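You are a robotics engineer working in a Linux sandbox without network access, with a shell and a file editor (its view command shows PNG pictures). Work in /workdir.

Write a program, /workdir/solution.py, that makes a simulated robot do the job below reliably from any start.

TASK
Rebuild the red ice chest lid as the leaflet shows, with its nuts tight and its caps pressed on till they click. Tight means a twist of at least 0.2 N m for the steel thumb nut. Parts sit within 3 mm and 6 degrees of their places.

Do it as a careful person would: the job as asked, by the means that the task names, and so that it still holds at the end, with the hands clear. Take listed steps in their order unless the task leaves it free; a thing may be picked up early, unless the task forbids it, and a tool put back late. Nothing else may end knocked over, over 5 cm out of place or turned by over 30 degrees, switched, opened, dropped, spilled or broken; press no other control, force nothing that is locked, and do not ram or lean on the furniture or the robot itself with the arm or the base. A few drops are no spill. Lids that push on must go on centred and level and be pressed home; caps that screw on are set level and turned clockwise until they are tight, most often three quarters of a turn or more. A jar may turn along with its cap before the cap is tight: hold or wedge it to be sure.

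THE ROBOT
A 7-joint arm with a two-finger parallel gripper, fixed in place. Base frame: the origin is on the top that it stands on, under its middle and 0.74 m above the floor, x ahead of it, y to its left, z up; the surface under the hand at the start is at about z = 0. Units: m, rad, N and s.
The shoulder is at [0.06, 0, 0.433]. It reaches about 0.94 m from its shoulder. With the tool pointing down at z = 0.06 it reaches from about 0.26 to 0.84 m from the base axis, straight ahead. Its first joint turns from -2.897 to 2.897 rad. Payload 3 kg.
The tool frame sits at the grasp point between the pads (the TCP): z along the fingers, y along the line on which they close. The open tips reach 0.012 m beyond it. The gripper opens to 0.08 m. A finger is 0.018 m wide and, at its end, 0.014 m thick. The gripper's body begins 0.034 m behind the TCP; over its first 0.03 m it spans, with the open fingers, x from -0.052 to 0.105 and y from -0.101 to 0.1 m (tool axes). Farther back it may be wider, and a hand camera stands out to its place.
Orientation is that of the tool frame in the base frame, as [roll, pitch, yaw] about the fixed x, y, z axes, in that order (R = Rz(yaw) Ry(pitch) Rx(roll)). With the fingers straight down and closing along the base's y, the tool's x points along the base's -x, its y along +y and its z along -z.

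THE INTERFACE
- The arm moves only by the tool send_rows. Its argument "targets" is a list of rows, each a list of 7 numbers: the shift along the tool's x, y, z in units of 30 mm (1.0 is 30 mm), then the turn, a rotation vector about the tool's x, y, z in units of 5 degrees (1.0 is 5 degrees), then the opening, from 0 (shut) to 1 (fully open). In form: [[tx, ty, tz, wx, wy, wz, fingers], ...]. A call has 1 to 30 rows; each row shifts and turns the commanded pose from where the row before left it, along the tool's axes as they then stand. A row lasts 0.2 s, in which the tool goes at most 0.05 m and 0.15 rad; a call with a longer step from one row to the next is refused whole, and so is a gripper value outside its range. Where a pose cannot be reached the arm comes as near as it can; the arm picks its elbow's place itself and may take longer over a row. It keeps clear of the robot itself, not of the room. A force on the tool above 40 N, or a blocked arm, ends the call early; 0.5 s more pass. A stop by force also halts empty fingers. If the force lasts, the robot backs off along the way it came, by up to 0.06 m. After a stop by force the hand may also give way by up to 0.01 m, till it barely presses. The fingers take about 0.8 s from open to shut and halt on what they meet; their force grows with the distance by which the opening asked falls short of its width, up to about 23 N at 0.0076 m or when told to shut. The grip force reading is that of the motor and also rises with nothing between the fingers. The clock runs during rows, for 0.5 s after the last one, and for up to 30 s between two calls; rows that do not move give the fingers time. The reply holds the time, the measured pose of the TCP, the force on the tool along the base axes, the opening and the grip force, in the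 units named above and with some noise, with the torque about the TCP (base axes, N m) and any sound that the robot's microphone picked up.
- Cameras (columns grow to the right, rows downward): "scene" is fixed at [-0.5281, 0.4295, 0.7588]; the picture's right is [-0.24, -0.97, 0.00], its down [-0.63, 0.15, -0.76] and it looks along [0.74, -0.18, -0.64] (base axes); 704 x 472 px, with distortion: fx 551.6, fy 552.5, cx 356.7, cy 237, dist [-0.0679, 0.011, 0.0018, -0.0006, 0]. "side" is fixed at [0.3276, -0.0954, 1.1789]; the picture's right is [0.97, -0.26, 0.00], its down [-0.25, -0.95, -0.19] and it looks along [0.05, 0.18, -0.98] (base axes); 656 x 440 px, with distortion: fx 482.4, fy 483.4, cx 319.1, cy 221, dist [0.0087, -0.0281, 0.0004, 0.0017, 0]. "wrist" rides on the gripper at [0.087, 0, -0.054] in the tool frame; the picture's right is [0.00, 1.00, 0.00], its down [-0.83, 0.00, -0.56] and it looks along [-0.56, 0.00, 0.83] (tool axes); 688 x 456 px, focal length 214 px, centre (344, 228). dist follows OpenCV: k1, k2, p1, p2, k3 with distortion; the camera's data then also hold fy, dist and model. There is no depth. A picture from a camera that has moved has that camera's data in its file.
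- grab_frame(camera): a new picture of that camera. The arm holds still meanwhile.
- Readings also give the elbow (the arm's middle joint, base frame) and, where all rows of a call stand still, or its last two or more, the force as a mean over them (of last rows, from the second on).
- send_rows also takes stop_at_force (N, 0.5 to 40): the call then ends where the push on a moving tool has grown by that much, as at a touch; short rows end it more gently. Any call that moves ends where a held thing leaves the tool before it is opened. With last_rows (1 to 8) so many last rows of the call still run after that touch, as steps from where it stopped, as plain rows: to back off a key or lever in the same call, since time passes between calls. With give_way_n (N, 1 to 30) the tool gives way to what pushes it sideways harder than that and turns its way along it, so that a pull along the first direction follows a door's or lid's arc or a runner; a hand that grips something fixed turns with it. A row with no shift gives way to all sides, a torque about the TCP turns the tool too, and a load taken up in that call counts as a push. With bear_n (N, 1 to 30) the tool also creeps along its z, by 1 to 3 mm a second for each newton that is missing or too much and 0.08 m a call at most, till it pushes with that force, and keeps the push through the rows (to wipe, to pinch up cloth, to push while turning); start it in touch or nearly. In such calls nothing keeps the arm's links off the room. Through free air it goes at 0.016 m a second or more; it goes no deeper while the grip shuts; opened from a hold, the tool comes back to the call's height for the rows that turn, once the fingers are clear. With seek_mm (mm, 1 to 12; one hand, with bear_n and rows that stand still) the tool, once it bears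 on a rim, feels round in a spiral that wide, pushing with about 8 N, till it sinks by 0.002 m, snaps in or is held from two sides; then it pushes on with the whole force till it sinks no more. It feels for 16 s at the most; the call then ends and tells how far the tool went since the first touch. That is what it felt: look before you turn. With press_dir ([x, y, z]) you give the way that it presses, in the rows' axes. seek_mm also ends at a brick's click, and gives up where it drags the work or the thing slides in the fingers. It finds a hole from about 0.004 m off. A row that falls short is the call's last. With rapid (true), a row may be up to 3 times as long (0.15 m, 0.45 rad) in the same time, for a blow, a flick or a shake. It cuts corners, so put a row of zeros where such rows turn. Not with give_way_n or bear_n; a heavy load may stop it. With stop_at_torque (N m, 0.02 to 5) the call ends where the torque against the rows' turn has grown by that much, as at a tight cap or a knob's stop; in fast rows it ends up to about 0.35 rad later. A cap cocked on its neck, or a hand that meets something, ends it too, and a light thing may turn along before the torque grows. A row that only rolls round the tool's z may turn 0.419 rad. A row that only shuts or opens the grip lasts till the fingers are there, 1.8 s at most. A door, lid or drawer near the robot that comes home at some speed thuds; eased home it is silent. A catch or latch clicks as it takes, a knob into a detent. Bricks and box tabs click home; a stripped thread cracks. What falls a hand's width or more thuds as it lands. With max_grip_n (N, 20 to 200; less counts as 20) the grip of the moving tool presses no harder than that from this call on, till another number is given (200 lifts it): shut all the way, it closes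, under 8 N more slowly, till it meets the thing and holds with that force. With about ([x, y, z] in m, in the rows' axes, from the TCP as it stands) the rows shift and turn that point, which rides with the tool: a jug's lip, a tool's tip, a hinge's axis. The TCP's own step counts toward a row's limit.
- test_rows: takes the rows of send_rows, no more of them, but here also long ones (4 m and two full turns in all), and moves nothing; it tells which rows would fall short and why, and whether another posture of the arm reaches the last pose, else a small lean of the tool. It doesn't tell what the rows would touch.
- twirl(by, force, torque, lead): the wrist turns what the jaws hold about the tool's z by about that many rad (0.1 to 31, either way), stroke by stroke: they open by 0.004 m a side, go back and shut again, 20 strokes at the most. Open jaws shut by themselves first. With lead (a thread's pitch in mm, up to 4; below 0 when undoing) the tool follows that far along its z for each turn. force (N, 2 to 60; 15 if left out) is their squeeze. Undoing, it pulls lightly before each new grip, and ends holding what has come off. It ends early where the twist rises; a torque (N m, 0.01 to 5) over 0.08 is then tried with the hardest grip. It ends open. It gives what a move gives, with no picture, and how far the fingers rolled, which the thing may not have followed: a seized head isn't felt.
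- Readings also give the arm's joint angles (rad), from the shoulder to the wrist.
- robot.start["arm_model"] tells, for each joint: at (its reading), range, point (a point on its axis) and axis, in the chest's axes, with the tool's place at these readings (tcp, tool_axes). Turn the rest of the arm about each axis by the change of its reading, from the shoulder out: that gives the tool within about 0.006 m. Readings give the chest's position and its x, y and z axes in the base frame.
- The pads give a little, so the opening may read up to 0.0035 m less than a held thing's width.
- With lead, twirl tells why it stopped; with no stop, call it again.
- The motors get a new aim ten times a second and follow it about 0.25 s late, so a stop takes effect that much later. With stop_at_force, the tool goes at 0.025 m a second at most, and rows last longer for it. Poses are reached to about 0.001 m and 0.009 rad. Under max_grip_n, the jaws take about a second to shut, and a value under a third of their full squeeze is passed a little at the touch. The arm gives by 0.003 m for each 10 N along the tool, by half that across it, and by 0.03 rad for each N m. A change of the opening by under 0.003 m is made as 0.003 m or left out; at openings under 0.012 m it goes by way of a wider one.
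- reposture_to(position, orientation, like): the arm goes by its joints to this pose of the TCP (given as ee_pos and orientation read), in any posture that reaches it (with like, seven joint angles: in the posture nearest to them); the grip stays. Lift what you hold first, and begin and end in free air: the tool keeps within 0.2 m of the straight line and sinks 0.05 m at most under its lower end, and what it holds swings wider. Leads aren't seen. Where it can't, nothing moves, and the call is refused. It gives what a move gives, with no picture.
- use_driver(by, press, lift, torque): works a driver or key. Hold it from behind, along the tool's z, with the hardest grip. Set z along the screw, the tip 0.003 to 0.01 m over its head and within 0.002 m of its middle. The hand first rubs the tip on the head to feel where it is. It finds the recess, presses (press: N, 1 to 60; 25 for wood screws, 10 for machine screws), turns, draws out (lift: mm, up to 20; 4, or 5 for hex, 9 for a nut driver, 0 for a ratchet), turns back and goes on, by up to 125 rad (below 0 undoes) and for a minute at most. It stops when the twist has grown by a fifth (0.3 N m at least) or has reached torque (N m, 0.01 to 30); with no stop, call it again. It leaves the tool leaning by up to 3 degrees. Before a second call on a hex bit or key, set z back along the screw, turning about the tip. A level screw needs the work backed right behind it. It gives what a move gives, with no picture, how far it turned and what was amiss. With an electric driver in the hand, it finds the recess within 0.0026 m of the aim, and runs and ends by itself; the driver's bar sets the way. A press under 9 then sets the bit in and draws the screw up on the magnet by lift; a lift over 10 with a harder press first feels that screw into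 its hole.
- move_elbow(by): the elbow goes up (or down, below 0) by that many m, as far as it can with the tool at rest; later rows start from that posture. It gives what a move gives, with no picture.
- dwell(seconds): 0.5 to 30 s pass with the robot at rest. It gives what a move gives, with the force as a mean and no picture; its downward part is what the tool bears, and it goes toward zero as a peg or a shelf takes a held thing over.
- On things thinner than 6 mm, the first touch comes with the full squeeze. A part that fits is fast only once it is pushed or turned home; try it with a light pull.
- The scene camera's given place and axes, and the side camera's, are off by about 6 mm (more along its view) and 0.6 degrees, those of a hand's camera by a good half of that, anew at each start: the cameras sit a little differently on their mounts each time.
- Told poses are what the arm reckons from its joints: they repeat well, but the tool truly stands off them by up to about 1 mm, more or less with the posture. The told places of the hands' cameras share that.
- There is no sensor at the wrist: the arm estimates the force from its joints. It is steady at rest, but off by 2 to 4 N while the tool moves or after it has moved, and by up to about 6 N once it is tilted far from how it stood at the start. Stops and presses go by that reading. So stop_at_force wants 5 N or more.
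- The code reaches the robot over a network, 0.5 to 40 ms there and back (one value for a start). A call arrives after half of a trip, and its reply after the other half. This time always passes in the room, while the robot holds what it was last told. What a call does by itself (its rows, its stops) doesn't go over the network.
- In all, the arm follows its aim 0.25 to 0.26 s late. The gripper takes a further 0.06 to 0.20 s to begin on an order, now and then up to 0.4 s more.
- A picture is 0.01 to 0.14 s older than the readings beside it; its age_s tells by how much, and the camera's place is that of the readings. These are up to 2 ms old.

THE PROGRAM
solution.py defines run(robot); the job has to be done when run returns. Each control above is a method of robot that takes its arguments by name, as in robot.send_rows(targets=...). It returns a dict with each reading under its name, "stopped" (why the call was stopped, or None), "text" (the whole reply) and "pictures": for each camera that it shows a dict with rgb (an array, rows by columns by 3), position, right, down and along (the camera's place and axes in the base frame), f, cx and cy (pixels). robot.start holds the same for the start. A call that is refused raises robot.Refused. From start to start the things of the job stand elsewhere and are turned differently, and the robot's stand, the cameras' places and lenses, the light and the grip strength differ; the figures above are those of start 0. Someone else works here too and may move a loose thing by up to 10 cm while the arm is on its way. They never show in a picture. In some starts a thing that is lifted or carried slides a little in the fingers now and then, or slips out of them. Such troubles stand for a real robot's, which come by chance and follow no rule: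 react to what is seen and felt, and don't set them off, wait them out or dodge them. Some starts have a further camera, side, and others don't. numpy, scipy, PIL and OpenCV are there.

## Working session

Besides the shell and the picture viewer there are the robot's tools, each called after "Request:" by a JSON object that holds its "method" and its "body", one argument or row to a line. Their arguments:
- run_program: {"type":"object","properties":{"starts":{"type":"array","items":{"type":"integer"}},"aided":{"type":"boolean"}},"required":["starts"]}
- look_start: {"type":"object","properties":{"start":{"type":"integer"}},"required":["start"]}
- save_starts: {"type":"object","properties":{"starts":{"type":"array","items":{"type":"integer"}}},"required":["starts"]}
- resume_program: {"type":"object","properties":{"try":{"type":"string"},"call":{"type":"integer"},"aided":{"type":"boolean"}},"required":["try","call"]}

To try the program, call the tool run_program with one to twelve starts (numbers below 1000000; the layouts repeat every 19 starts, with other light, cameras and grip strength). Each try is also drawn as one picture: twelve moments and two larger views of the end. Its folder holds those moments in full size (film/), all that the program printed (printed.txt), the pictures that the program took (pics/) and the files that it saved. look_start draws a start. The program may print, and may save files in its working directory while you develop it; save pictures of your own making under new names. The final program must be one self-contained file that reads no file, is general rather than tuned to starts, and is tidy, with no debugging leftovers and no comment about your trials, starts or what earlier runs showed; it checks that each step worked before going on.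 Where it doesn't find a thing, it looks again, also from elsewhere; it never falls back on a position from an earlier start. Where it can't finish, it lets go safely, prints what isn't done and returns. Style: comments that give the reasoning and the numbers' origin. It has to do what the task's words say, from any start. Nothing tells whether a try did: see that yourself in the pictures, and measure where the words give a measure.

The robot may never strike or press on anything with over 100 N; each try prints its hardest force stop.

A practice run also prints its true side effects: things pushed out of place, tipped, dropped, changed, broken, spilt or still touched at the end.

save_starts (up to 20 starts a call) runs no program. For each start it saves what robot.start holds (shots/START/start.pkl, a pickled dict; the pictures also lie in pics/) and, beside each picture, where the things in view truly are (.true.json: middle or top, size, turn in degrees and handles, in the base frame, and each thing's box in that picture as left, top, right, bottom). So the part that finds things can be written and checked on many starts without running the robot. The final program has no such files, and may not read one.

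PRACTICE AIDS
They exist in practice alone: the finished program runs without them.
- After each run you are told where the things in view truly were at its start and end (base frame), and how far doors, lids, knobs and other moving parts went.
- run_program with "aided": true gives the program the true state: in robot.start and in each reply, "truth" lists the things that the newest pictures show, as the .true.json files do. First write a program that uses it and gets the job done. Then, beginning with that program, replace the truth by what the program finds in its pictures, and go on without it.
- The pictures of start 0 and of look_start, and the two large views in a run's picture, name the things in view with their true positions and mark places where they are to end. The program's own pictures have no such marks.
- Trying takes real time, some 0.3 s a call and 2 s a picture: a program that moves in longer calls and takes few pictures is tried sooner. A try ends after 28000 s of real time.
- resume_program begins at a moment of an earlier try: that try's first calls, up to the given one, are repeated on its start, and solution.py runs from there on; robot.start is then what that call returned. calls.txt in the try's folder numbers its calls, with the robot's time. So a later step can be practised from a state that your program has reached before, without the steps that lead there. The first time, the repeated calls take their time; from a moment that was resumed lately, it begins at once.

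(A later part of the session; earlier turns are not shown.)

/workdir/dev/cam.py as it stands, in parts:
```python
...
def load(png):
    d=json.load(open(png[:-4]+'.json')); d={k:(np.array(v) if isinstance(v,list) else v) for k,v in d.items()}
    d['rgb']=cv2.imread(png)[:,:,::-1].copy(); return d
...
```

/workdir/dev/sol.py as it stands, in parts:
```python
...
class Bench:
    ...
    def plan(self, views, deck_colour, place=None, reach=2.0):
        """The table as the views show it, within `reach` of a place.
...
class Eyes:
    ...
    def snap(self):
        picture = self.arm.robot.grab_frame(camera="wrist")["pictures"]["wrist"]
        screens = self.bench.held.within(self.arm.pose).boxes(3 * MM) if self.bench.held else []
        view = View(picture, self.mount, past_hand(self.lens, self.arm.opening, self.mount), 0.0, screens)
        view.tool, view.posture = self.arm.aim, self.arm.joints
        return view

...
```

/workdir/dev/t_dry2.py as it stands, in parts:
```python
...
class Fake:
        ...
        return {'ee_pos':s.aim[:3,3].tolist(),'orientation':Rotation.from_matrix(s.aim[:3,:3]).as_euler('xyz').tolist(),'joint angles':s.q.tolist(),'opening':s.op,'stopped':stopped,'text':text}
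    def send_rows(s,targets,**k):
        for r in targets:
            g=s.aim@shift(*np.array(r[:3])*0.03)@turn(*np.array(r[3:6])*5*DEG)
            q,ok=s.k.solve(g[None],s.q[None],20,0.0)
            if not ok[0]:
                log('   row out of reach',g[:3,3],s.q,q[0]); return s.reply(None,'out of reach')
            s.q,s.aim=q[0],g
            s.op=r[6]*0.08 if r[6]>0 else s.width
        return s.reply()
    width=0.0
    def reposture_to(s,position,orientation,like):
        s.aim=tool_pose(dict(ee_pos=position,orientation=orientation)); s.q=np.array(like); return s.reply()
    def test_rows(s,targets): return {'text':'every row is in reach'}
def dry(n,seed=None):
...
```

View /workdir/runs/033_start174/film.png

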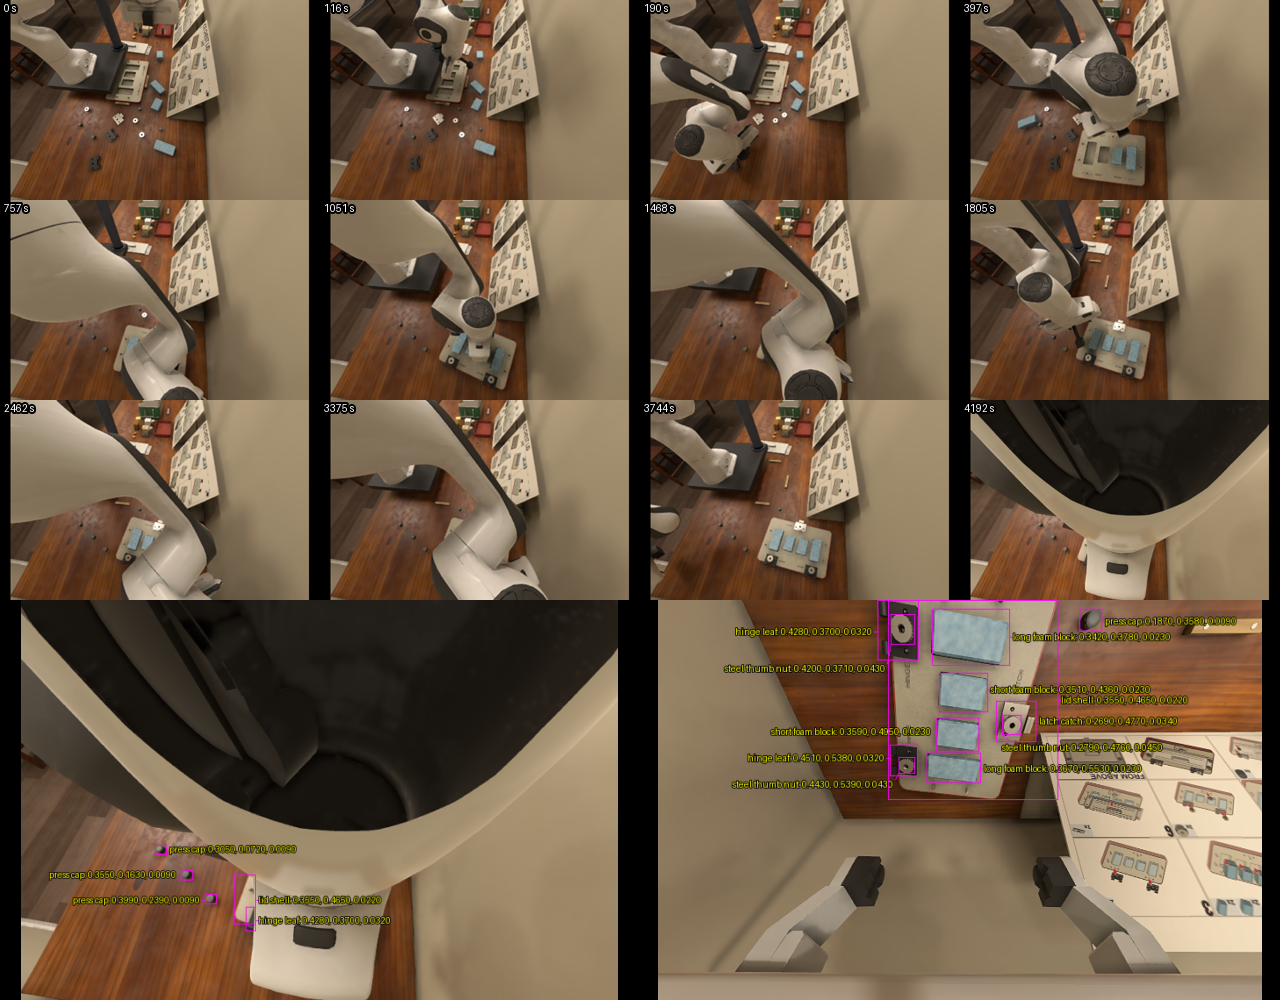

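```bash
cd /workdir/runs/033_start174; awk '{k=$4; if(k!=p){printf "\n%s %ss %s",$1,$2,k; n=1} else {n++; printf "+"}; p=k}' calls.txt | awk '$1>640 && $1<1000' | tr '\n' '|' | sed 's/grab_frame/G/g; s/send_rows/S/g; s/reposture_to/R/g; s/test_rows/T/g'; echo; ls pics | sed -n 1,6p; cat pics/$(ls pics | grep json | sed -n 200p); cat /workdir/dev/data.py
```

```text
641 892.0s G|642 892.8s S|643 892.8s G|644 893.5s S|645 893.6s G|646 894.3s S|647 894.3s G|648 895.1s S|649 895.1s G|650 896.2s S|651 896.2s G|652 897.6s S+++|656 901.7s G|657 902.4s S|658 902.5s G|659 903.2s S|660 903.2s G|661 904.1s S|662 904.1s G|663 905.0s S+++|667 907.9s G|668 908.9s S+++|672 912.2s G|673 914.4s S+++++++++|683 929.3s R|684 929.4s G|685 934.5s R|686 934.5s G|687 938.0s S|688 942.1s R|689 942.2s G|690 943.1s S+++++|696 956.4s R++|699 958.5s G|700 959.7s S+++++|706 996.6s T+|708 998.0s S+++++++++++++++++++++++|732 1050.6s G|733 1051.8s S+++++|739 1065.1s R|740 1065.1s G|741 1070.2s R|742 1070.2s G|743 1071.8s R|744 1071.8s G|745 1076.3s R+|747 1078.1s G|748 1081.8s R|749 1081.8s G|750 1092.8s R|751 1092.8s G|752 1096.5s R|753 1096.5s G|754 1099.4s R|755 1099.4s G|756 1115.0s S|757 1117.0s R|758 1117.0s G|759 1118.0s S+++++++|767 1131.7s R|768 1131.7s G|769 1136.8s R|770 1136.8s G|771 1138.3s R|772 1138.3s G|773 1142.0s R|774 1142.0s G|775 1145.0s R|776 1145.0s G|777 1153.4s R|778 1153.4s G|779 1156.3s R|780 1156.3s G|781 1159.2s R|782 1159.2s G|783 1170.6s R|784 1170.6s G|785 1173.0s R|786 1173.1s G|787 1178.4s R|788 1178.4s G|789 1188.3s S|790 1189.9s R|791 1189.9s G|792 1190.8s S+++++++|800 1201.0s R|801 1201.0s G|802 1206.1s R|803 1206.1s G|804 1207.6s R|805 1207.6s G|806 1212.1s R+|808 1213.1s G|809 1216.1s R|810 1216.1s G|811 1226.8s R|812 1226.9s G|813 1229.7s R|814 1229.7s G|815 1232.6s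 R|816 1232.6s G|817 1244.4s R|818 1244.4s G|819 1247.3s R|820 1247.3s G|821 1250.1s R|822 1250.1s G|823 1266.4s R|824 1266.4s G|825 1268.9s R|826 1268.9s G|827 1274.2s R|828 1274.2s G|829 1278.3s R+|831 1279.2s G|832 1282.1s R|833 1282.1s G|834 1287.0s R|835 1287.0s G|836 1300.2s R+|838 1305.3s G|839 1311.3s R+|841 1313.0s G|842 1318.0s R+|844 1319.2s G|845 1331.7s R+|847 1332.6s G|848 1334.8s R++|851 1338.7s G|852 1341.7s R|853 1341.8s G|854 1353.9s R|855 1353.9s G|856 1356.2s R+|858 1358.4s G|859 1361.8s R+++++|865 1372.2s G|866 1376.1s R++++|871 1385.2s G|872 1388.3s R+++|876 1394.0s G|877 1396.2s R++|880 1402.4s G|881 1407.3s R|882 1407.3s G|883 1408.9s R|884 1408.9s G|885 1411.3s R++|888 1416.0s G|889 1419.8s R++++|894 1427.9s G|895 1438.0s R+|897 1439.2s G|898 1445.3s R+|900 1446.3s G|901 1450.8s R+|903 1451.9s G|904 1467.8s R+|906 1468.6s G|907 1470.1s R|908 1470.1s G|909 1471.0s R|910 1471.0s G|911 1480.6s R|912 1480.6s G|913 1485.9s R+|915 1486.9s G|916 1489.8s R|917 1489.8s G|918 1498.6s R|919 1498.6s G|920 1501.1s R|921 1501.1s G|922 1506.4s R|923 1506.4s G|924 1515.7s S|925 1516.9s R|926 1516.9s G|927 1517.9s S+++++++|935 1528.7s R|936 1528.7s G|937 1533.8s R|938 1533.8s G|939 1535.8s R|940 1535.8s G|941 1541.1s R+|943 1542.1s G|944 1545.0s R|945 1545.0s G|946 1554.7s R|947 1554.7s G|948 1557.6s R|949 1557.6s G|950 1560.5s R|951 1560.5s G|952 1571.2s R|953 1571.2s G|954 1574.1s R|955 1574.1s G|956 1577.0s R|957 1577.0s G|958 1592.9s R|959 1592.9s G|960 1595.4s R|961 1595.4s G|962 1600.7s R|963 1600.7s G|964 1604.5s R+|966 1605.3s G|967 1608.2s R|968 1608.2s G|969 1613.1s R|970 1613.1s G|971 1624.8s R|972 1624.8s G|973 1626.8s R+|975 1632.0s G|976 1634.6s R+|978 1637.2s G|979 1648.5s R++|982 1652.3s G|983 1656.7s R+|985 1657.8s G|986 1664.0s R+|988 1665.0s G|989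 1679.2s R|990 1679.3s G|991 1681.6s R+|993 1683.6s G|994 1686.3s R+++|998 1693.9s G|999 1697.8s R++++|
000_scene.json
000_scene.png
000_side.json
000_side.png
000_wrist.json
000_wrist.png
{"position": [0.2873, 0.6154, 0.1257], "right": [0.4998, 0.8661, 0.0012], "down": [0.7173, -0.4146, 0.56], "along": [0.4856, -0.2791, -0.8285], "f": 213.8, "cx": 344.0, "cy": 228.0, "age_s": 0.015}import sys,pickle,glob,time; sys.path.insert(0,'/workdir/dev')
from sol import *
from cam import save,load
np.set_printoptions(suppress=True,precision=2,linewidth=170)
KIND={'long foam block':'long foam','short foam block':'short foam','lid liner':'liner','hinge leaf':'hinge','latch catch':'latch','steel thumb nut':'nut','press cap':'cap'}
def survey(run):
    d=pickle.load(open(run+'/survey.pkl','rb')); V=[]; T={}
    for p,tr,op,pose in d['log']:
        lens=Camera(p); lens.pose=d['lens']; V.append(View(p,d['mount'],past_hand(lens,op),0))
        for t in tr or []: T[(t['name'],tuple(np.round(t['centre'],2)))]=t
    d['views']=V; d['truth']=list(T.values())
    b=Bench(); b.settle(d['shell'],V,np.log(d['deck'][0]/d['deck'][1])); d['bench']=b
    return d
def tool_pose(r):
    T=shift(*r['ee_pos']); T[:3,:3]=Rotation.from_euler('xyz',r['orientation']).as_matrix(); return T
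class Run:
    def __init__(s,name):
        s.dir='/workdir/runs/'+name; s.name=name; s.d=pickle.load(open(s.dir+'/state.pkl','rb')); s.pics=s.d['pics']
        s.files=sorted(glob.glob(s.dir+'/pics/*_wrist.png'),key=lambda f:int(f.split('/')[-1].split('_')[0]))[1:]
        s.mount=s.d['mount']; s.deck=s.d['deck']
    def view(s,k,held=()):
        p=load(s.files[k]); lens=Camera(p); lens.pose=s.d['lens']
        return View(p,s.mount,past_hand(lens,s.pics[k]['reading']['opening'],s.mount),0)
    def tool(s,k): return tool_pose(s.pics[k]['reading'])
    def truth(s,k): return [t for t in s.pics[k]['truth'] or [] if t['name'] in KIND]
def true_pose(t):
    kind=KIND[t['name']]; b=Part(kind,np.eye(4)).box()
    return shift(*t['centre'][:2],t['foot_top_z'][0])@turn(z=t['yaw']*DEG)@shift(-b.frame[0,3],-b.frame[1,3],0)
```

```bash
cd /workdir/runs/033_start174; sed -n 696,742p calls.txt | tr '\n' '|'; echo; python3 - <<'EOF'
import glob,json
calls=[l.split() for l in open('calls.txt')]
g=[int(c[0]) for c in calls if c[3]=='grab_frame']
files=sorted(glob.glob('pics/*_wrist.png'),key=lambda f:int(f.split('/')[-1].split('_')[0]))[1:]
print(len(g),len(files))
for k,c in enumerate(g):
    if 660<c<770: print(k,c,files[k],json.load(open(files[k][:-3]+'json'))['position'],json.load(open(files[k][:-3]+'json'))['right'])
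EOF
sed -n '/^class Arm/,/^class /p' /workdir/dev/src/20_robot.py | sed -n '1,60p'; grep -n "def roll\b" -A22 /workdir/dev/src/20_robot.py; grep -n "def set_fingers" -A18 /workdir/dev/src/20_robot.py
```

```text
696 956.4 s reposture_to|697 957.4 s reposture_to|698 958.5 s reposture_to|699 958.5 s grab_frame|700 959.7 s send_rows|701 960.8 s send_rows|702 961.7 s send_rows|703 963.0 s send_rows|704 979.9 s send_rows|705 996.6 s send_rows|706 996.6 s test_rows|707 996.7 s test_rows|708 998.0 s send_rows|709 1000.1 s send_rows|710 1001.2 s send_rows|711 1004.3 s send_rows|712 1005.2 s send_rows|713 1008.7 s send_rows|714 1009.6 s send_rows|715 1012.7 s send_rows|716 1013.6 s send_rows|717 1016.9 s send_rows|718 1018.0 s send_rows|719 1023.5 s send_rows|720 1025.7 s send_rows|721 1029.1 s send_rows|722 1030.0 s send_rows|723 1034.0 s send_rows|724 1035.6 s send_rows|725 1038.9 s send_rows|726 1039.8 s send_rows|727 1042.9 s send_rows|728 1043.9 s send_rows|729 1047.2 s send_rows|730 1048.1 s send_rows|731 1050.6 s send_rows|732 1050.6 s grab_frame|733 1051.8 s send_rows|734 1054.0 s send_rows|735 1055.2 s send_rows|736 1060.5 s send_rows|737 1061.8 s send_rows|738 1062.5 s send_rows|739 1065.1 s reposture_to|740 1065.1 s grab_frame|741 1070.2 s reposture_to|742 1070.2 s grab_frame|
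634 634
159 662 pics/709_wrist.png [0.5368, 0.3889, 0.1113] [0.306, -0.9521, -0.0079]
160 667 pics/714_wrist.png [0.5116, 0.427, 0.112] [0.7406, -0.672, -0.0048]
161 672 pics/719_wrist.png [0.5198, 0.4188, 0.1108] [0.646, -0.7633, -0.0037]
162 684 pics/731_wrist.png [0.2915, 0.4617, 0.2086] [-0.0002, 1.0, -0.0024]
163 686 pics/733_wrist.png [0.501, 0.461, 0.2176] [-0.0029, -1.0, 0.0008]
164 689 pics/737_wrist.png [0.3066, 0.0795, 0.1503] [0.0007, -1.0, -0.0003]
165 699 pics/747_wrist.png [0.3225, 0.3916, 0.1647] [-0.9985, -0.0549, 0.0027]
166 732 pics/782_wrist.png [0.324, 0.3951, 0.1081] [-0.9945, -0.1046, 0.0001]
167 740 pics/790_wrist.png [0.2918, 0.4613, 0.2087] [-0.0006, 1.0, -0.0021]
168 742 pics/792_wrist.png [0.501, 0.4608, 0.2173] [0.0024, -1.0, 0.0016]
169 744 pics/794_wrist.png [0.3882, 0.5515, 0.1401] [0.0023, -1.0, 0.0025]
170 747 pics/797_wrist.png [0.3026, 0.5027, 0.1404] [-0.8665, 0.4992, 0.0007]
171 749 pics/799_wrist.png [0.2821, 0.5798, 0.1395] [0.4979, 0.8673, 0.0033]
172 751 pics/801_wrist.png [0.4158, 0.5505, 0.1537] [0.5006, 0.8657, -0.0015]
173 753 pics/803_wrist.png [0.4043, 0.4904, 0.1401] [-0.865, 0.5019, 0.0019]
174 755 pics/805_wrist.png [0.4826, 0.5109, 0.1407] [-0.4989, -0.8666, -0.004]
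175 758 pics/809_wrist.png [0.526, 0.5459, 0.1829] [0.2361, -0.9699, -0.0587]
176 768 pics/819_wrist.png [0.292, 0.4611, 0.209] [-0.0034, 1.0, 0.0033]
class Arm:
    """Plans and makes moves. `obstacles()` gives the boxes that the arm is to keep off."""

    def __init__(self, robot, obstacles):
        self.robot, self.obstacles = robot, obstacles
        self.kinematics = Kinematics(robot.start)
        self.reading = robot.start
        self.aim = self.pose      # the commanded pose, from which the next row starts
        self.fingers = WIDE       # the commanded opening
        self.load = NOTHING       # spheres round what is held, in the tool frame
        self.vain = []            # poses that the arm failed to get to
        self.snaps = 0            # how many the microphone has picked up

    @property
    def pose(self):
        pose = shift(*self.reading["ee_pos"])
        pose[:3, :3] = Rotation.from_euler("xyz", self.reading["orientation"]).as_matrix()
        return pose

    @property
    def joints(self):
        return np.array(self.reading["joint angles"])

    @property
    def opening(self):
        return self.reading["opening"]

    def told(self, words):
        return words in self.reading["text"]

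    @property
    def dropped(self):
        return self.told("left the tool")

    def call(self, control, **arguments):
        try:
            self.reading = getattr(self.robot, control)(**arguments)
        except self.robot.Refused as refusal:
            raise Trouble(f"{control} was refused: {refusal}") from None
        self.snaps += self.told("snap")
        return self.reading["stopped"]

    # -- planning --

    def hand_gap(self, poses, opening, boxes, load=NOTHING, table=True):
        shape = np.vstack([hand_spheres(opening), load])
        return clearance(boxes + STAND + [TABLE] * table, carry(poses, shape[:, :3]), shape[:, 3])

    def gap(self, q, opening, boxes, load=NOTHING):
        """The least gap between the whole arm, in each posture, and everything else."""
        poses, centres, radii = self.kinematics.links(q)
        return np.minimum(self.hand_gap(poses, opening, boxes, load), clearance(boxes + STAND + [TABLE], centres, radii))

    def postures(self, ways, opening, boxes, load=NOTHING):
        """For each way (poses that rows will join), the best posture at its first pose and its cost.

        The cost is infinite where the arm cannot follow the way clear of the boxes.
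        """
        ways = np.array(ways)
        best, cost = np.zeros((len(ways), 7)), np.full(len(ways), np.inf)
393:    def roll(self, angle, sink=0.0, **options):
394-        """Go `sink` along the fingers, then roll."""
395-        start = self.aim @ shift(z=sink)
396-        return self.send([start] * bool(sink) + self.rolling(start, angle), **options)
397-
398-    def can_roll(self, angle):
399-        poses = self.rolling(self.aim, angle)
400-        rows = list(map(self.row, [self.aim] + poses, poses))
401-        return "every row is in reach" in self.robot.test_rows(targets=rows)["text"]
402-
403-    def set_fingers(self, opening, **options):
404-        self.fingers = float(np.clip(opening, 0, WIDE))
405-        for _ in range(2):   # a stop by force halts the fingers, but makes the hand give way
406-            if not self.call("send_rows", targets=[[0] * 6 + [self.fingers / WIDE]], **options):
407-                break
408-            self.aim = self.pose
409-
403:    def set_fingers(self, opening, **options):
404-        self.fingers = float(np.clip(opening, 0, WIDE))
405-        for _ in range(2):   # a stop by force halts the fingers, but makes the hand give way
406-            if not self.call("send_rows", targets=[[0] * 6 + [self.fingers / WIDE]], **options):
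407-                break
408-            self.aim = self.pose
409-
```

```bash
cd /workdir/runs/033_start174; python3 - <<'EOF'
import cv2,numpy as np
ims=[cv2.imread(f'pics/{k}_wrist.png') for k in (747,782,790,719)]
def crop(im,x,y,w=200,h=150): return cv2.resize(im[y-h//2:y+h//2,x-w//2:x+w//2],None,fx=3.4,fy=3.4,interpolation=cv2.INTER_CUBIC)
a=np.hstack([crop(ims[0],344,300),crop(ims[1],344,310)]); b=np.hstack([ims[2][:, :680],crop(ims[3],344,310)[:456]])
cv2.imwrite('/workdir/dev/plan.png',np.vstack([a,b]))
EOF
grep -n "def insert" -A32 /workdir/dev/src/70_job.py
```

```text
193:    def insert(self, kind, goal):
194-        """Lower the held part into its seat; if it catches, push harder and then feel for the way in."""
195-        arm, hands, fit = self.arm, self.hands, FITS[kind]
196-
197-        def height():
198-            hands.carefully()
199-            note("down", (arm.pose[:3, 3] - goal[:3, 3]) / MM)
200-            return (arm.pose[2, 3] - goal[2, 3]) / MM
201-
202-        above = min((fit.touch - fit.short + 4) * MM, arm.aim[2, 3] - goal[2, 3])
203-        hands.carefully(arm.move(shift(z=above) @ goal, step=0.015))
204-        end = goal if kind == "cap" or "foam" in kind else shift(z=-1.5 * MM) @ goal
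205-        arm.move(end, step=0.003, stop_at_force=Hands.TOUCH)
206-        if height() > 1.5:
207-            arm.move(shift(z=2 * MM) @ arm.aim)
208-            arm.move(end, step=0.003, stop_at_force=10)
209-        for radius in (3, 6):
210-            if height() > 2:
211-                arm.call("send_rows", targets=[[0] * 6 + [arm.fingers / WIDE]] * 5, bear_n=10, seek_mm=radius,
212-                         press_dir=(-arm.pose[2, :3]).tolist())
213-                arm.aim = arm.pose
214-        # A round part that has gone 7 mm aside has slid down beside its stud or post.
215-        if not -6 < height() < fit.entered - fit.short or (not PERIOD[kind] and apart(arm.pose, goal) > 7 * MM):
216-            raise Trouble(f"the {kind} did not go into its seat")
217-
218-    def press(self, part, snaps=-1):
219-        """Press on a part with the fingertips; gives how far it stands above its seat, in mm.
220-
221-        It is pressed harder once more if it stands high, or if no more than `snaps` have been heard.
222-        """
223-        arm, fit = self.arm, FITS[part.kind]
224-        top = carry(part.pose, [(0, 0, fit.face * MM)])[0]
225-        lowest = carry(arm.aim, [(-FINGER * np.clip(arm.aim[2, 0] / 0.1, -1, 1), 0, TIP)])[0]
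```

View /workdir/dev/plan.png

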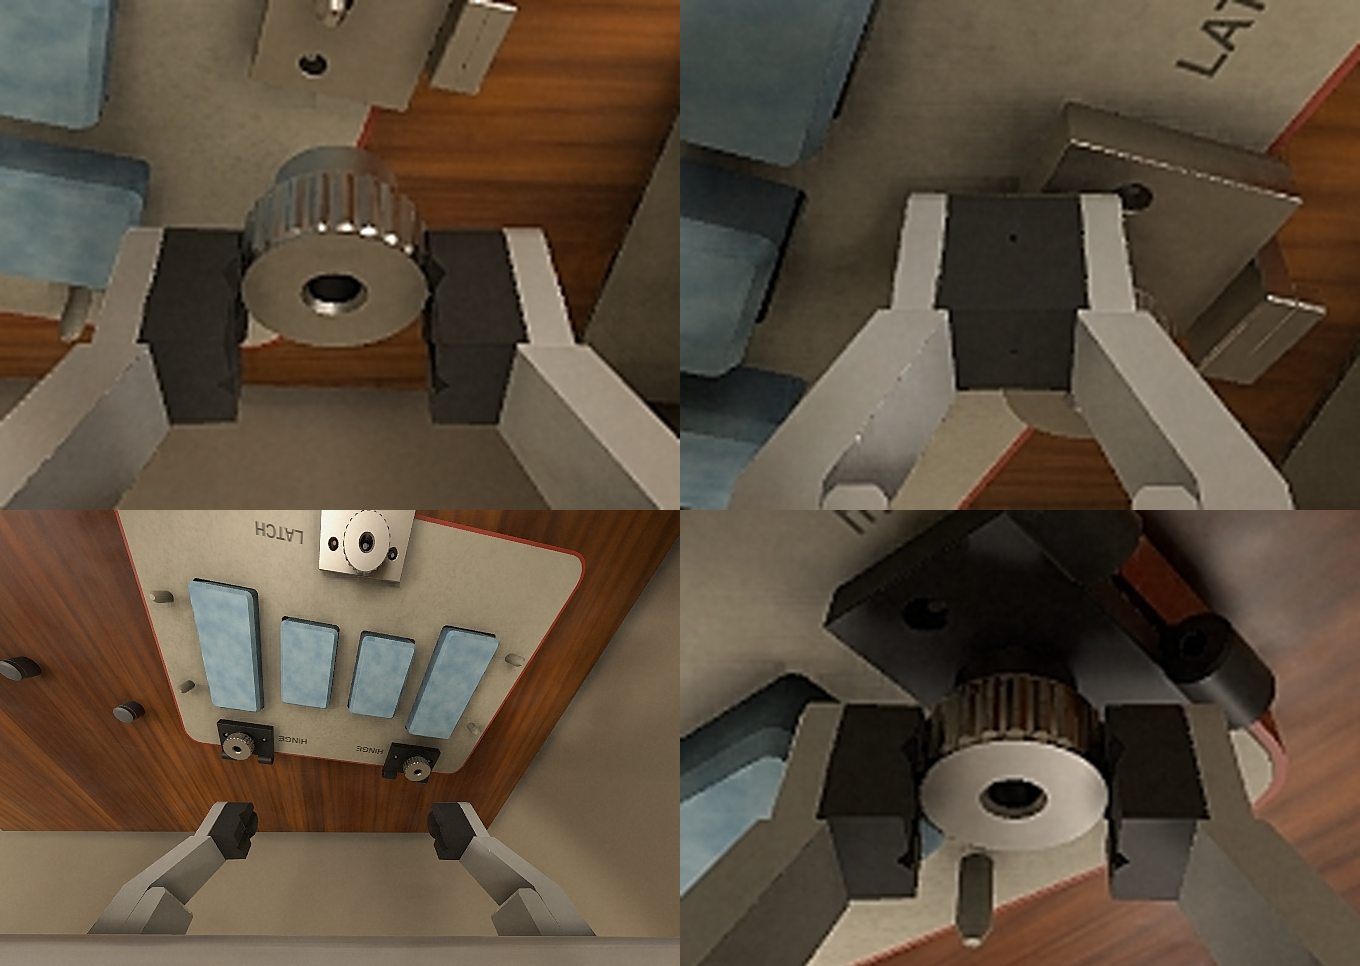

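```bash
cd /workdir/runs; for d in 033_start* 031_start15*; do echo $d $(stat -c %y $d/solution.py | cut -c12-19) $(stat -c %y $d/film.png | cut -c12-19) $(stat -c %y $d/pics/000_wrist.png | cut -c12-19); done; ls | tail -20; cat /workdir/dev/mk_resume.py; cat /workdir/dev/tail_resume.py; grep -h -A3 "turns" 031_start157/log.txt 031_start159/log.txt | grep pressed | cut -c1-120
```

```text
033_start171 08:55:33 00:00:00 00:00:00
033_start172 08:56:02 00:00:00 00:00:00
033_start173 08:55:09 00:00:00 00:00:00
033_start174 08:55:31 00:00:00 00:00:00
033_start175 08:55:30 00:00:00 00:00:00
033_start176 08:55:31 00:00:00 00:00:00
033_start177 08:56:01 00:00:00 00:00:00
033_start178 08:56:03 00:00:00 00:00:00
033_start179 08:55:09 00:00:00 00:00:00
033_start180 08:55:09 00:00:00 00:00:00
033_start181 08:56:00 00:00:00 00:00:00
033_start182 08:55:08 00:00:00 00:00:00
031_start152 07:21:05 00:00:00 00:00:00
031_start153 07:21:01 00:00:00 00:00:00
031_start155 07:20:36 00:00:00 00:00:00
031_start156 07:20:15 00:00:00 00:00:00
031_start157 07:20:37 00:00:00 00:00:00
031_start159 07:20:37 00:00:00 00:00:00
031_start157
031_start159
031_start160
031_start161
031_start163
031_start166
031_start167
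031_start168
033_start171
033_start172
033_start173
033_start174
033_start175
033_start176
033_start177
033_start178
033_start179
033_start180
033_start181
033_start182
"""mk_resume.py UPTO RUN:k ... : a tail that goes on from trouble k of a run, up to step UPTO"""
import sys,pickle,base64,zlib,numpy as np
states={}
for a in sys.argv[2:]:
    name,k=a.split(':'); d=pickle.load(open(f'/workdir/runs/{name}/state.pkl','rb')); s=d['troubles'][int(k)]
    st=pickle.load(open(f'/workdir/shots/{name.split("start")[1]}/start.pkl','rb'))
    states[a]=dict(s,mount=d['mount'],deck=d['deck'],arm_model=st['arm_model'],chest=st['chest position'])
    print(a,'call',s['n'],s['why'][:70],'mounted',len(s['mounted']))
blob=base64.b64encode(zlib.compress(pickle.dumps(states))).decode()
open('/workdir/dev/tail_resume.py','w').write(f'''
CAP_CPU = 330

def run(robot, _plain=run):
    import pickle, zlib, base64
    states = pickle.loads(zlib.decompress(base64.b64decode("{blob}")))
    r = robot.dwell(seconds=0.5)
    s = min(states.values(), key=lambda s: np.linalg.norm(np.subtract(s["reading"]["ee_pos"], r["ee_pos"])))
    robot.start = dict(r, arm_model=s["arm_model"], pictures=robot.grab_frame(camera="wrist")["pictures"], **{{"chest position": s["chest"]}})
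    def rebuild(job):
        b, e = job.bench, job.eyes
        b.frame, b.nest, b.shell, b.leaflet, b.bounds = (s[x] for x in ("frame", "nest", "shell", "leaflet", "bounds"))
        b.wood = np.unpackbits(s["wood"]).reshape(len(b.LINE), -1).astype(bool)
        b.loose = [Part(*p) for p in s["loose"]]; b.mounted = [STEPS[i] for i in s["mounted"]]
        b.strays = [Part(*p, 1.0) for p in s["strays"]] + ([Part(*s["held"], 1.0).within(job.arm.pose)] if s["held"] else [])
        e.mount, e.deck_colour = s["mount"], s["deck"]
        b.reserved.append(Part("lid", b.nest).box(0.04))
        job.arm.fingers = job.arm.opening
        job.arm.move(job.arm.aim @ shift(z=-0.03))
        job.persist(lambda: job.recover(Trouble()))
        e.portraits = job.persist(e.follow_shell)
        for seat in STEPS[:{sys.argv[1]}]:
            job.mount(seat)
    Job.rebuild = rebuild
    _plain(robot)
''')

CAP_CPU = 330

def run(robot, _plain=run):
    import pickle, zlib, base64
    states = pickle.loads(zlib.decompress(base64.b64decode("eJztnAt8E0UexzfdtNsepUEO8cWRCIfgAyyIAhW6pTldjwqoqIhylLRdSLFNQpJKi9pEBCpnOBGWE/U48PDBVa8cPg6Ux4YDAUXBg1Pkw6EBtDwPUvU02Ji92dlNspt9ZBfb++B98v98aDcz3/3Pb/4zOzM7pOM3Lr3qTgTao1SgoHDIsHKP1+b2Dh46uKiQepQaEDA4qLLmAOqqrqTK+geyp7lttSQV6Omoq3U1DCqvdLrJQbV1Nd5qm9tta6AC+eVustLp8HjddZVeagkVyIYkFcAcVRyyhCpD5lFWQwXVRN1FDSgzlBnLjPMpe14gu8rb4CLZm7KmDacWPMHlowHDSGrcuHFjGGDwRxnipSoWWP11a9cvfa2+Fa+d9+dBY3a24ghvuyYy7bveP4DXcOl0nIvnL2/v92y3tS/QiKyFcfl0KUcBGQGjg/R4KXuuvQtbLXtXcaUuvlBkZnvsZE2Nqs512+x9i2tbcfP6h3Of3JfU0efpk4uu/PQA3ptLp9fzXDz/TOP9mz9a2EE6sRrSNq2GPL+Izv3g3Tc+GHpEMaL7Y1+0Wp/foqBIb8PPcjqrpDLH3oaDT90DWXWDhV34EbkuXHqbxiIzlrGMZSxj/9+W32mwUZ8QHZb1E4S1G6YHRv2IoXNgQ1AfrMN0wSEE8WuGp+qBXXpkFOqBL+00OFcP3HmPa44eWNdzgnYabPB3FqyjzyULuEBgvx668+CgHrjkwoCn6oEtFwbc7ScI6xogh2uiuG6PRjTBKISztMngZ0JtQy8Paxt6dcHstAk0a4SnQljjOO3qNBjOsVqHL9jQBo10Lz0wbDutA2M+nJL92ugCfTDbekFtMAbhEq0w2yAlJZpgFMJTtcGY36AdhiE2ujTBwbwgMrqNYZgbm9LyGMNEkEqGtyj41z5AEUZZGGPEFlNSDNwhZlV4RPKSzWJUYcYvhH2qMMoEE9c4w+CqsEkwsgG9K1RhPCS4kWlPZcWwQIUkbKkwKqgf8KwOmxjBhy5pYFz4wZAGZoSeL1KHURGcqw5jomK6qsNm0HU0R8PHRDTDoPphAazeKCA3qBk2M8IGTAP7RJFThw0pnUoVxhhR5NRhIDmkGfaJHavD4sCpNwqaOoKowSaoGNUIw35h8ivAYZ8IhpgvqdsMoTYejpiFMHyzNAiix8EhHw+bRNHgik72O5wr3iznGZqwR/MwLz2Cp8IGRgD7RJ6jvlTYJOweHBw0y4WOz09+5LIRJRgOK37hBwDjCjCsCxCNTkXgIALv9SnAXLofQdn48Z0upA5HEEMs0SZMhFGFGW5mEWmVgfn8IGx0nzY4hLCNLseKxzpoYcQck32oUkIXxRhuFg7JShbDESx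mYltclhTDKBPGonCQvjk9DKZBbBnGxk5uPkmFTUHUnw3bUAOM+sFSB44fvvQweG9mPQcRyUJDDoYhYdsP5zLDvPrvfYow6KUzucwSJP8Y+/ucgmczhEMon5f/HSxBHgaRa4sihhBXfglSAKGQPAw8hiIIGuRaMa65TREO1iPYyuREztb1B2W4AQ588VGBi2K7ooyQmYUjifAkhEjhtmgYZ+FzQjikAIPY+QQw9xh8JYWNHBxln1hfuxCWqSAWxBg/W31w7TuXFjZHYPWR1ArKwX4Am8SwsmcE0w7nIGg0ISOUFkZiCJ4C4wpwAQgCfKQEsNGsAvsZ7TAXLAGcrQ5jHBzU5BnV41kjPI6HY+IK4rLwNFk4ZpaFG5OwQeBZHq4XwslorJCFXfKe5Ss4Ff40nAfcxqVlr1CAXUKYH2SyGQW4PlegmYeNSvAjvXTAjaCtikOMNhk+NuFhMaz4WPmSidrhqB44IoL9GuAf/DycnBVVPAcRbrJIrmqUYJR7BTArwokpG8I/gFUCN5bJwcm1AISjbMcr8CnAmBiOsa/sRiU4ORIfh5L2sKqVZJgTcFCgH6w/8LMSWJCdAg9HJDAmC38N4MJ4TJOwYPKAmmPwEqxc5eCkZC4a3/qSMJ4K4ykwN6kGUWZLRAr7knAY7ouYOfnYMRmYSYVNPPx1WKoZTYH9AI5d4gdRir9/iN+7xTBAwigLRxrTwBh86/BDmGEkMgRwBG6MsHsHYLXESv9cRXMMwjjoSIbtEH5cJc5xOIgYdoS6gs+GFFgQZvbBNsV4ONYlubEleDsWWJCDgYyzrN5IimfJ+joGyuIXjkwEFcPS9TWEUVk4VQjsb2G+30YwCewTw1G2cXxKsERIovhwWhmsreDh1Dgrvm8Aa5d45ubUhHD25TkUd7BCCvtho0cQfqPT1wrSIvKDOSrYvzHEdzssMOM7KSweI/2CD1IYiyrC7RJYuHWZApsksDmsBMeksHCfUwxHzRJYsGuS6rlcAgu3yVI0S+JsEG6TpcCxp1JgYZglcGoXNUWV4XjsErA5ogKnavaFdcCiDbg0MCraVEsDY6LdyDSwaDs5LSx+fetIWLTDmE5GRA8c1gOH9MBBPbBfD4zogAtEsCjOiAQW/3+rQR3O1QMjyrBM51fW3KGwLhn/I7hDQ6cvzil3aofjq9SQBjRjGesAC+pgdX2tUtf3RnvrgbV9p4a3kB44YxnLWMYylrGMZSxjGctYxn4aBv8oP6fCWeeo8lC/oQbYcwI5nkpbjc1NLYF/kC88U8LeU/rn+NbcDcTh2T1ajuLUfEDZi+2jrbncl7v204Kk4slP/f0/A/7FUWQgu8bp9JBsieCy2kG6VY8ueLW46YURS77El300egr2p2OJQxNab3cPnjJgdzwdb+a5eH5wJF76uv89yXkB3I7JWV1HF4BqsOEYmiYcxmJ0ElfJJgpUzeattJ/XqQz2cQV991lbFU9l+PeWk0tX9tjSIedHgKpNtBoH3vfrpHB7tWM6qSp82s+vmbK6MERnRzblXfPcqUSBn/WY+SJiOY7z6TTJc/H8d5aOKr7u440dKLzBSSSEo4668zsFY/HV1oHbLCcV433t5Zc2b5zS0oGyreN/lZRdaXOdl+z64xsn+1YdV5R98YRHsrFdL3ag7NUtxXHZds/5SH6rsvnE2w7l80YKSxvvPbPgHx0o+SzyIyU3z1ndXHyJcpQL395aFL26IyW73ypKSG48H8kPN505sNN/VFHyzRU3bMB7fNKBktfNGfbjJC/8ww0X9R+k3DG+XU1POPzpjg6UvGb5L36c5Nv7TWe24ocVJV/Wb3xT0+P7OlDysZ6XxSWTAawWTNxesoqdR8sQoDirDCUDRjtZU0XZ7WoV2n73shvLrysdVbbaubudOUubJs0Y841tKj75RGjh0YIJvLAw3bbJ9ubLD5ZuGj55ILHcNXMTm3qHo2DUIY/9ufdmzhzVn7uPHsf7CUYQ1NotkKZiXIXmU2Ct4XXbGtiVRwBzk7YqMOvA87NySLLc5YQrEgL/5LUDx4tLHyDorVddsmXTS90JfO1n1X8p3fo+GejidFeTDq/NW+10QLgkr/f6O0/NMxO0d/ZhoqXHwwR96qWjE77bfQBEy+kiHWwJBL7q5BvTV57LC+TPcFY7vBabY3oNyZVGH3os55eHrr+CwEOjFwwr276aiIsmSnLcf7Vse/5lAl+2xLtxRuP3BL1955sj7utWQQRzejZdm5U/hqwLoLPsDVRgttdOWmzuWsssm8fi8TpdLrLK4nRYqr0ekNRQlEirdljczlmWYUUW9g625cAFEGmpIad5YZrX6ay5GV5VOmtrbY4qcBeIDWmp9lgc4FY2p5a0eercsAgSzN6wW6jOJ2MWzaVAe+GbL1913/SnJ+G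9HqiavfjgPfSh7w91LZ81DP/m1hMVq+ZOoguHDcyKAO6xbywl/V+rwJ+9e/CJ5mEP4X365kyuP3kPfuXpr/q890oFffDlZ9aw3Mq9d4aQZ9o3a2n/gLGKrHxQRibKnQWVbq21wJqPRLpZkaEGq3/nh6XQZR6IeXmts4qsgf0oy+blWvVLY+ncz3cPJuhtVwx5snb+aYJeMnZGz97jHyJKsveM/qr7fg9Be8a8z9TekEfgRyp2vTLk8zvAXZ7gluhTQ8By1W1j10PAFestmNPa/fFFpQdAj+AuSFhG+0uk72/PziNw/oJUZvF3dp8xjXzjS6Ikt2yO74WVe1RY+ojD2tywoQWwsVG9tiDHOLbroMXj+zyKEiXI8sXrYrlrSKDSxfbmuEq8hX0Seq9PduD4Bakle+k0GBcC/+Npeu0DE3EC33fOTdwy/CyX/dbzo7CdZVMIeunty8pzvgXP1D8/YO1DLnvfmL4jgqfOEPTOHUfmlKzzE/jqbhVj97Y1a8rev2bdCRMojd7zrvExJ1JN0C17n9jtKmoHlTTa6qs98TpKtBN4WFiJo7/Ny/oM2UvgJyYWv3rT7G7iOtI0VwyBr48/2We5anF3f5FV1+/Wn4HU4+fyHnw70Ejgdu7B57IP9t9w/el7PyHoj3935e/v2jSSoE+2Do6sXDSILxv6vgWU3XXuWEPREgIvuunIqV7WgVzZ94ZzFq5/ZweB38+lEnRcOQmGxZrqKm5AWsAZGUC9lS5uPNzf0oMd20B0Nj/Ejj+gU4Mg2Q8GyEAeO1iU2+rJRITiXgn8ruyNhlWO6wmcL5lTmUhNcPdrVFkXyK60s8f4QT+Xx/PjF/jB12Pv1k5uJ+s8g/4LrD3vbA==")))
    r = robot.dwell(seconds=0.5)
    s = min(states.values(), key=lambda s: np.linalg.norm(np.subtract(s["reading"]["ee_pos"], r["ee_pos"])))
    robot.start = dict(r, arm_model=s["arm_model"], pictures=robot.grab_frame(camera="wrist")["pictures"], **{"chest position": s["chest"]})
    def rebuild(job):
        b, e = job.bench, job.eyes
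        b.frame, b.nest, b.shell, b.leaflet, b.bounds = (s[x] for x in ("frame", "nest", "shell", "leaflet", "bounds"))
        b.wood = np.unpackbits(s["wood"]).reshape(len(b.LINE), -1).astype(bool)
        b.loose = [Part(*p) for p in s["loose"]]; b.mounted = [STEPS[i] for i in s["mounted"]]
        b.strays = [Part(*p, 1.0) for p in s["strays"]] + ([Part(*s["held"], 1.0).within(job.arm.pose)] if s["held"] else [])
        e.mount, e.deck_colour = s["mount"], s["deck"]
        b.reserved.append(Part("lid", b.nest).box(0.04))
        job.arm.fingers = job.arm.opening
        job.arm.move(job.arm.aim @ shift(z=-0.03))
        job.persist(lambda: job.recover(Trouble()))
        e.portraits = job.persist(e.follow_shell)
        for seat in STEPS[:6]:
            job.mount(seat)
    Job.rebuild = rebuild
    _plain(robot)
```

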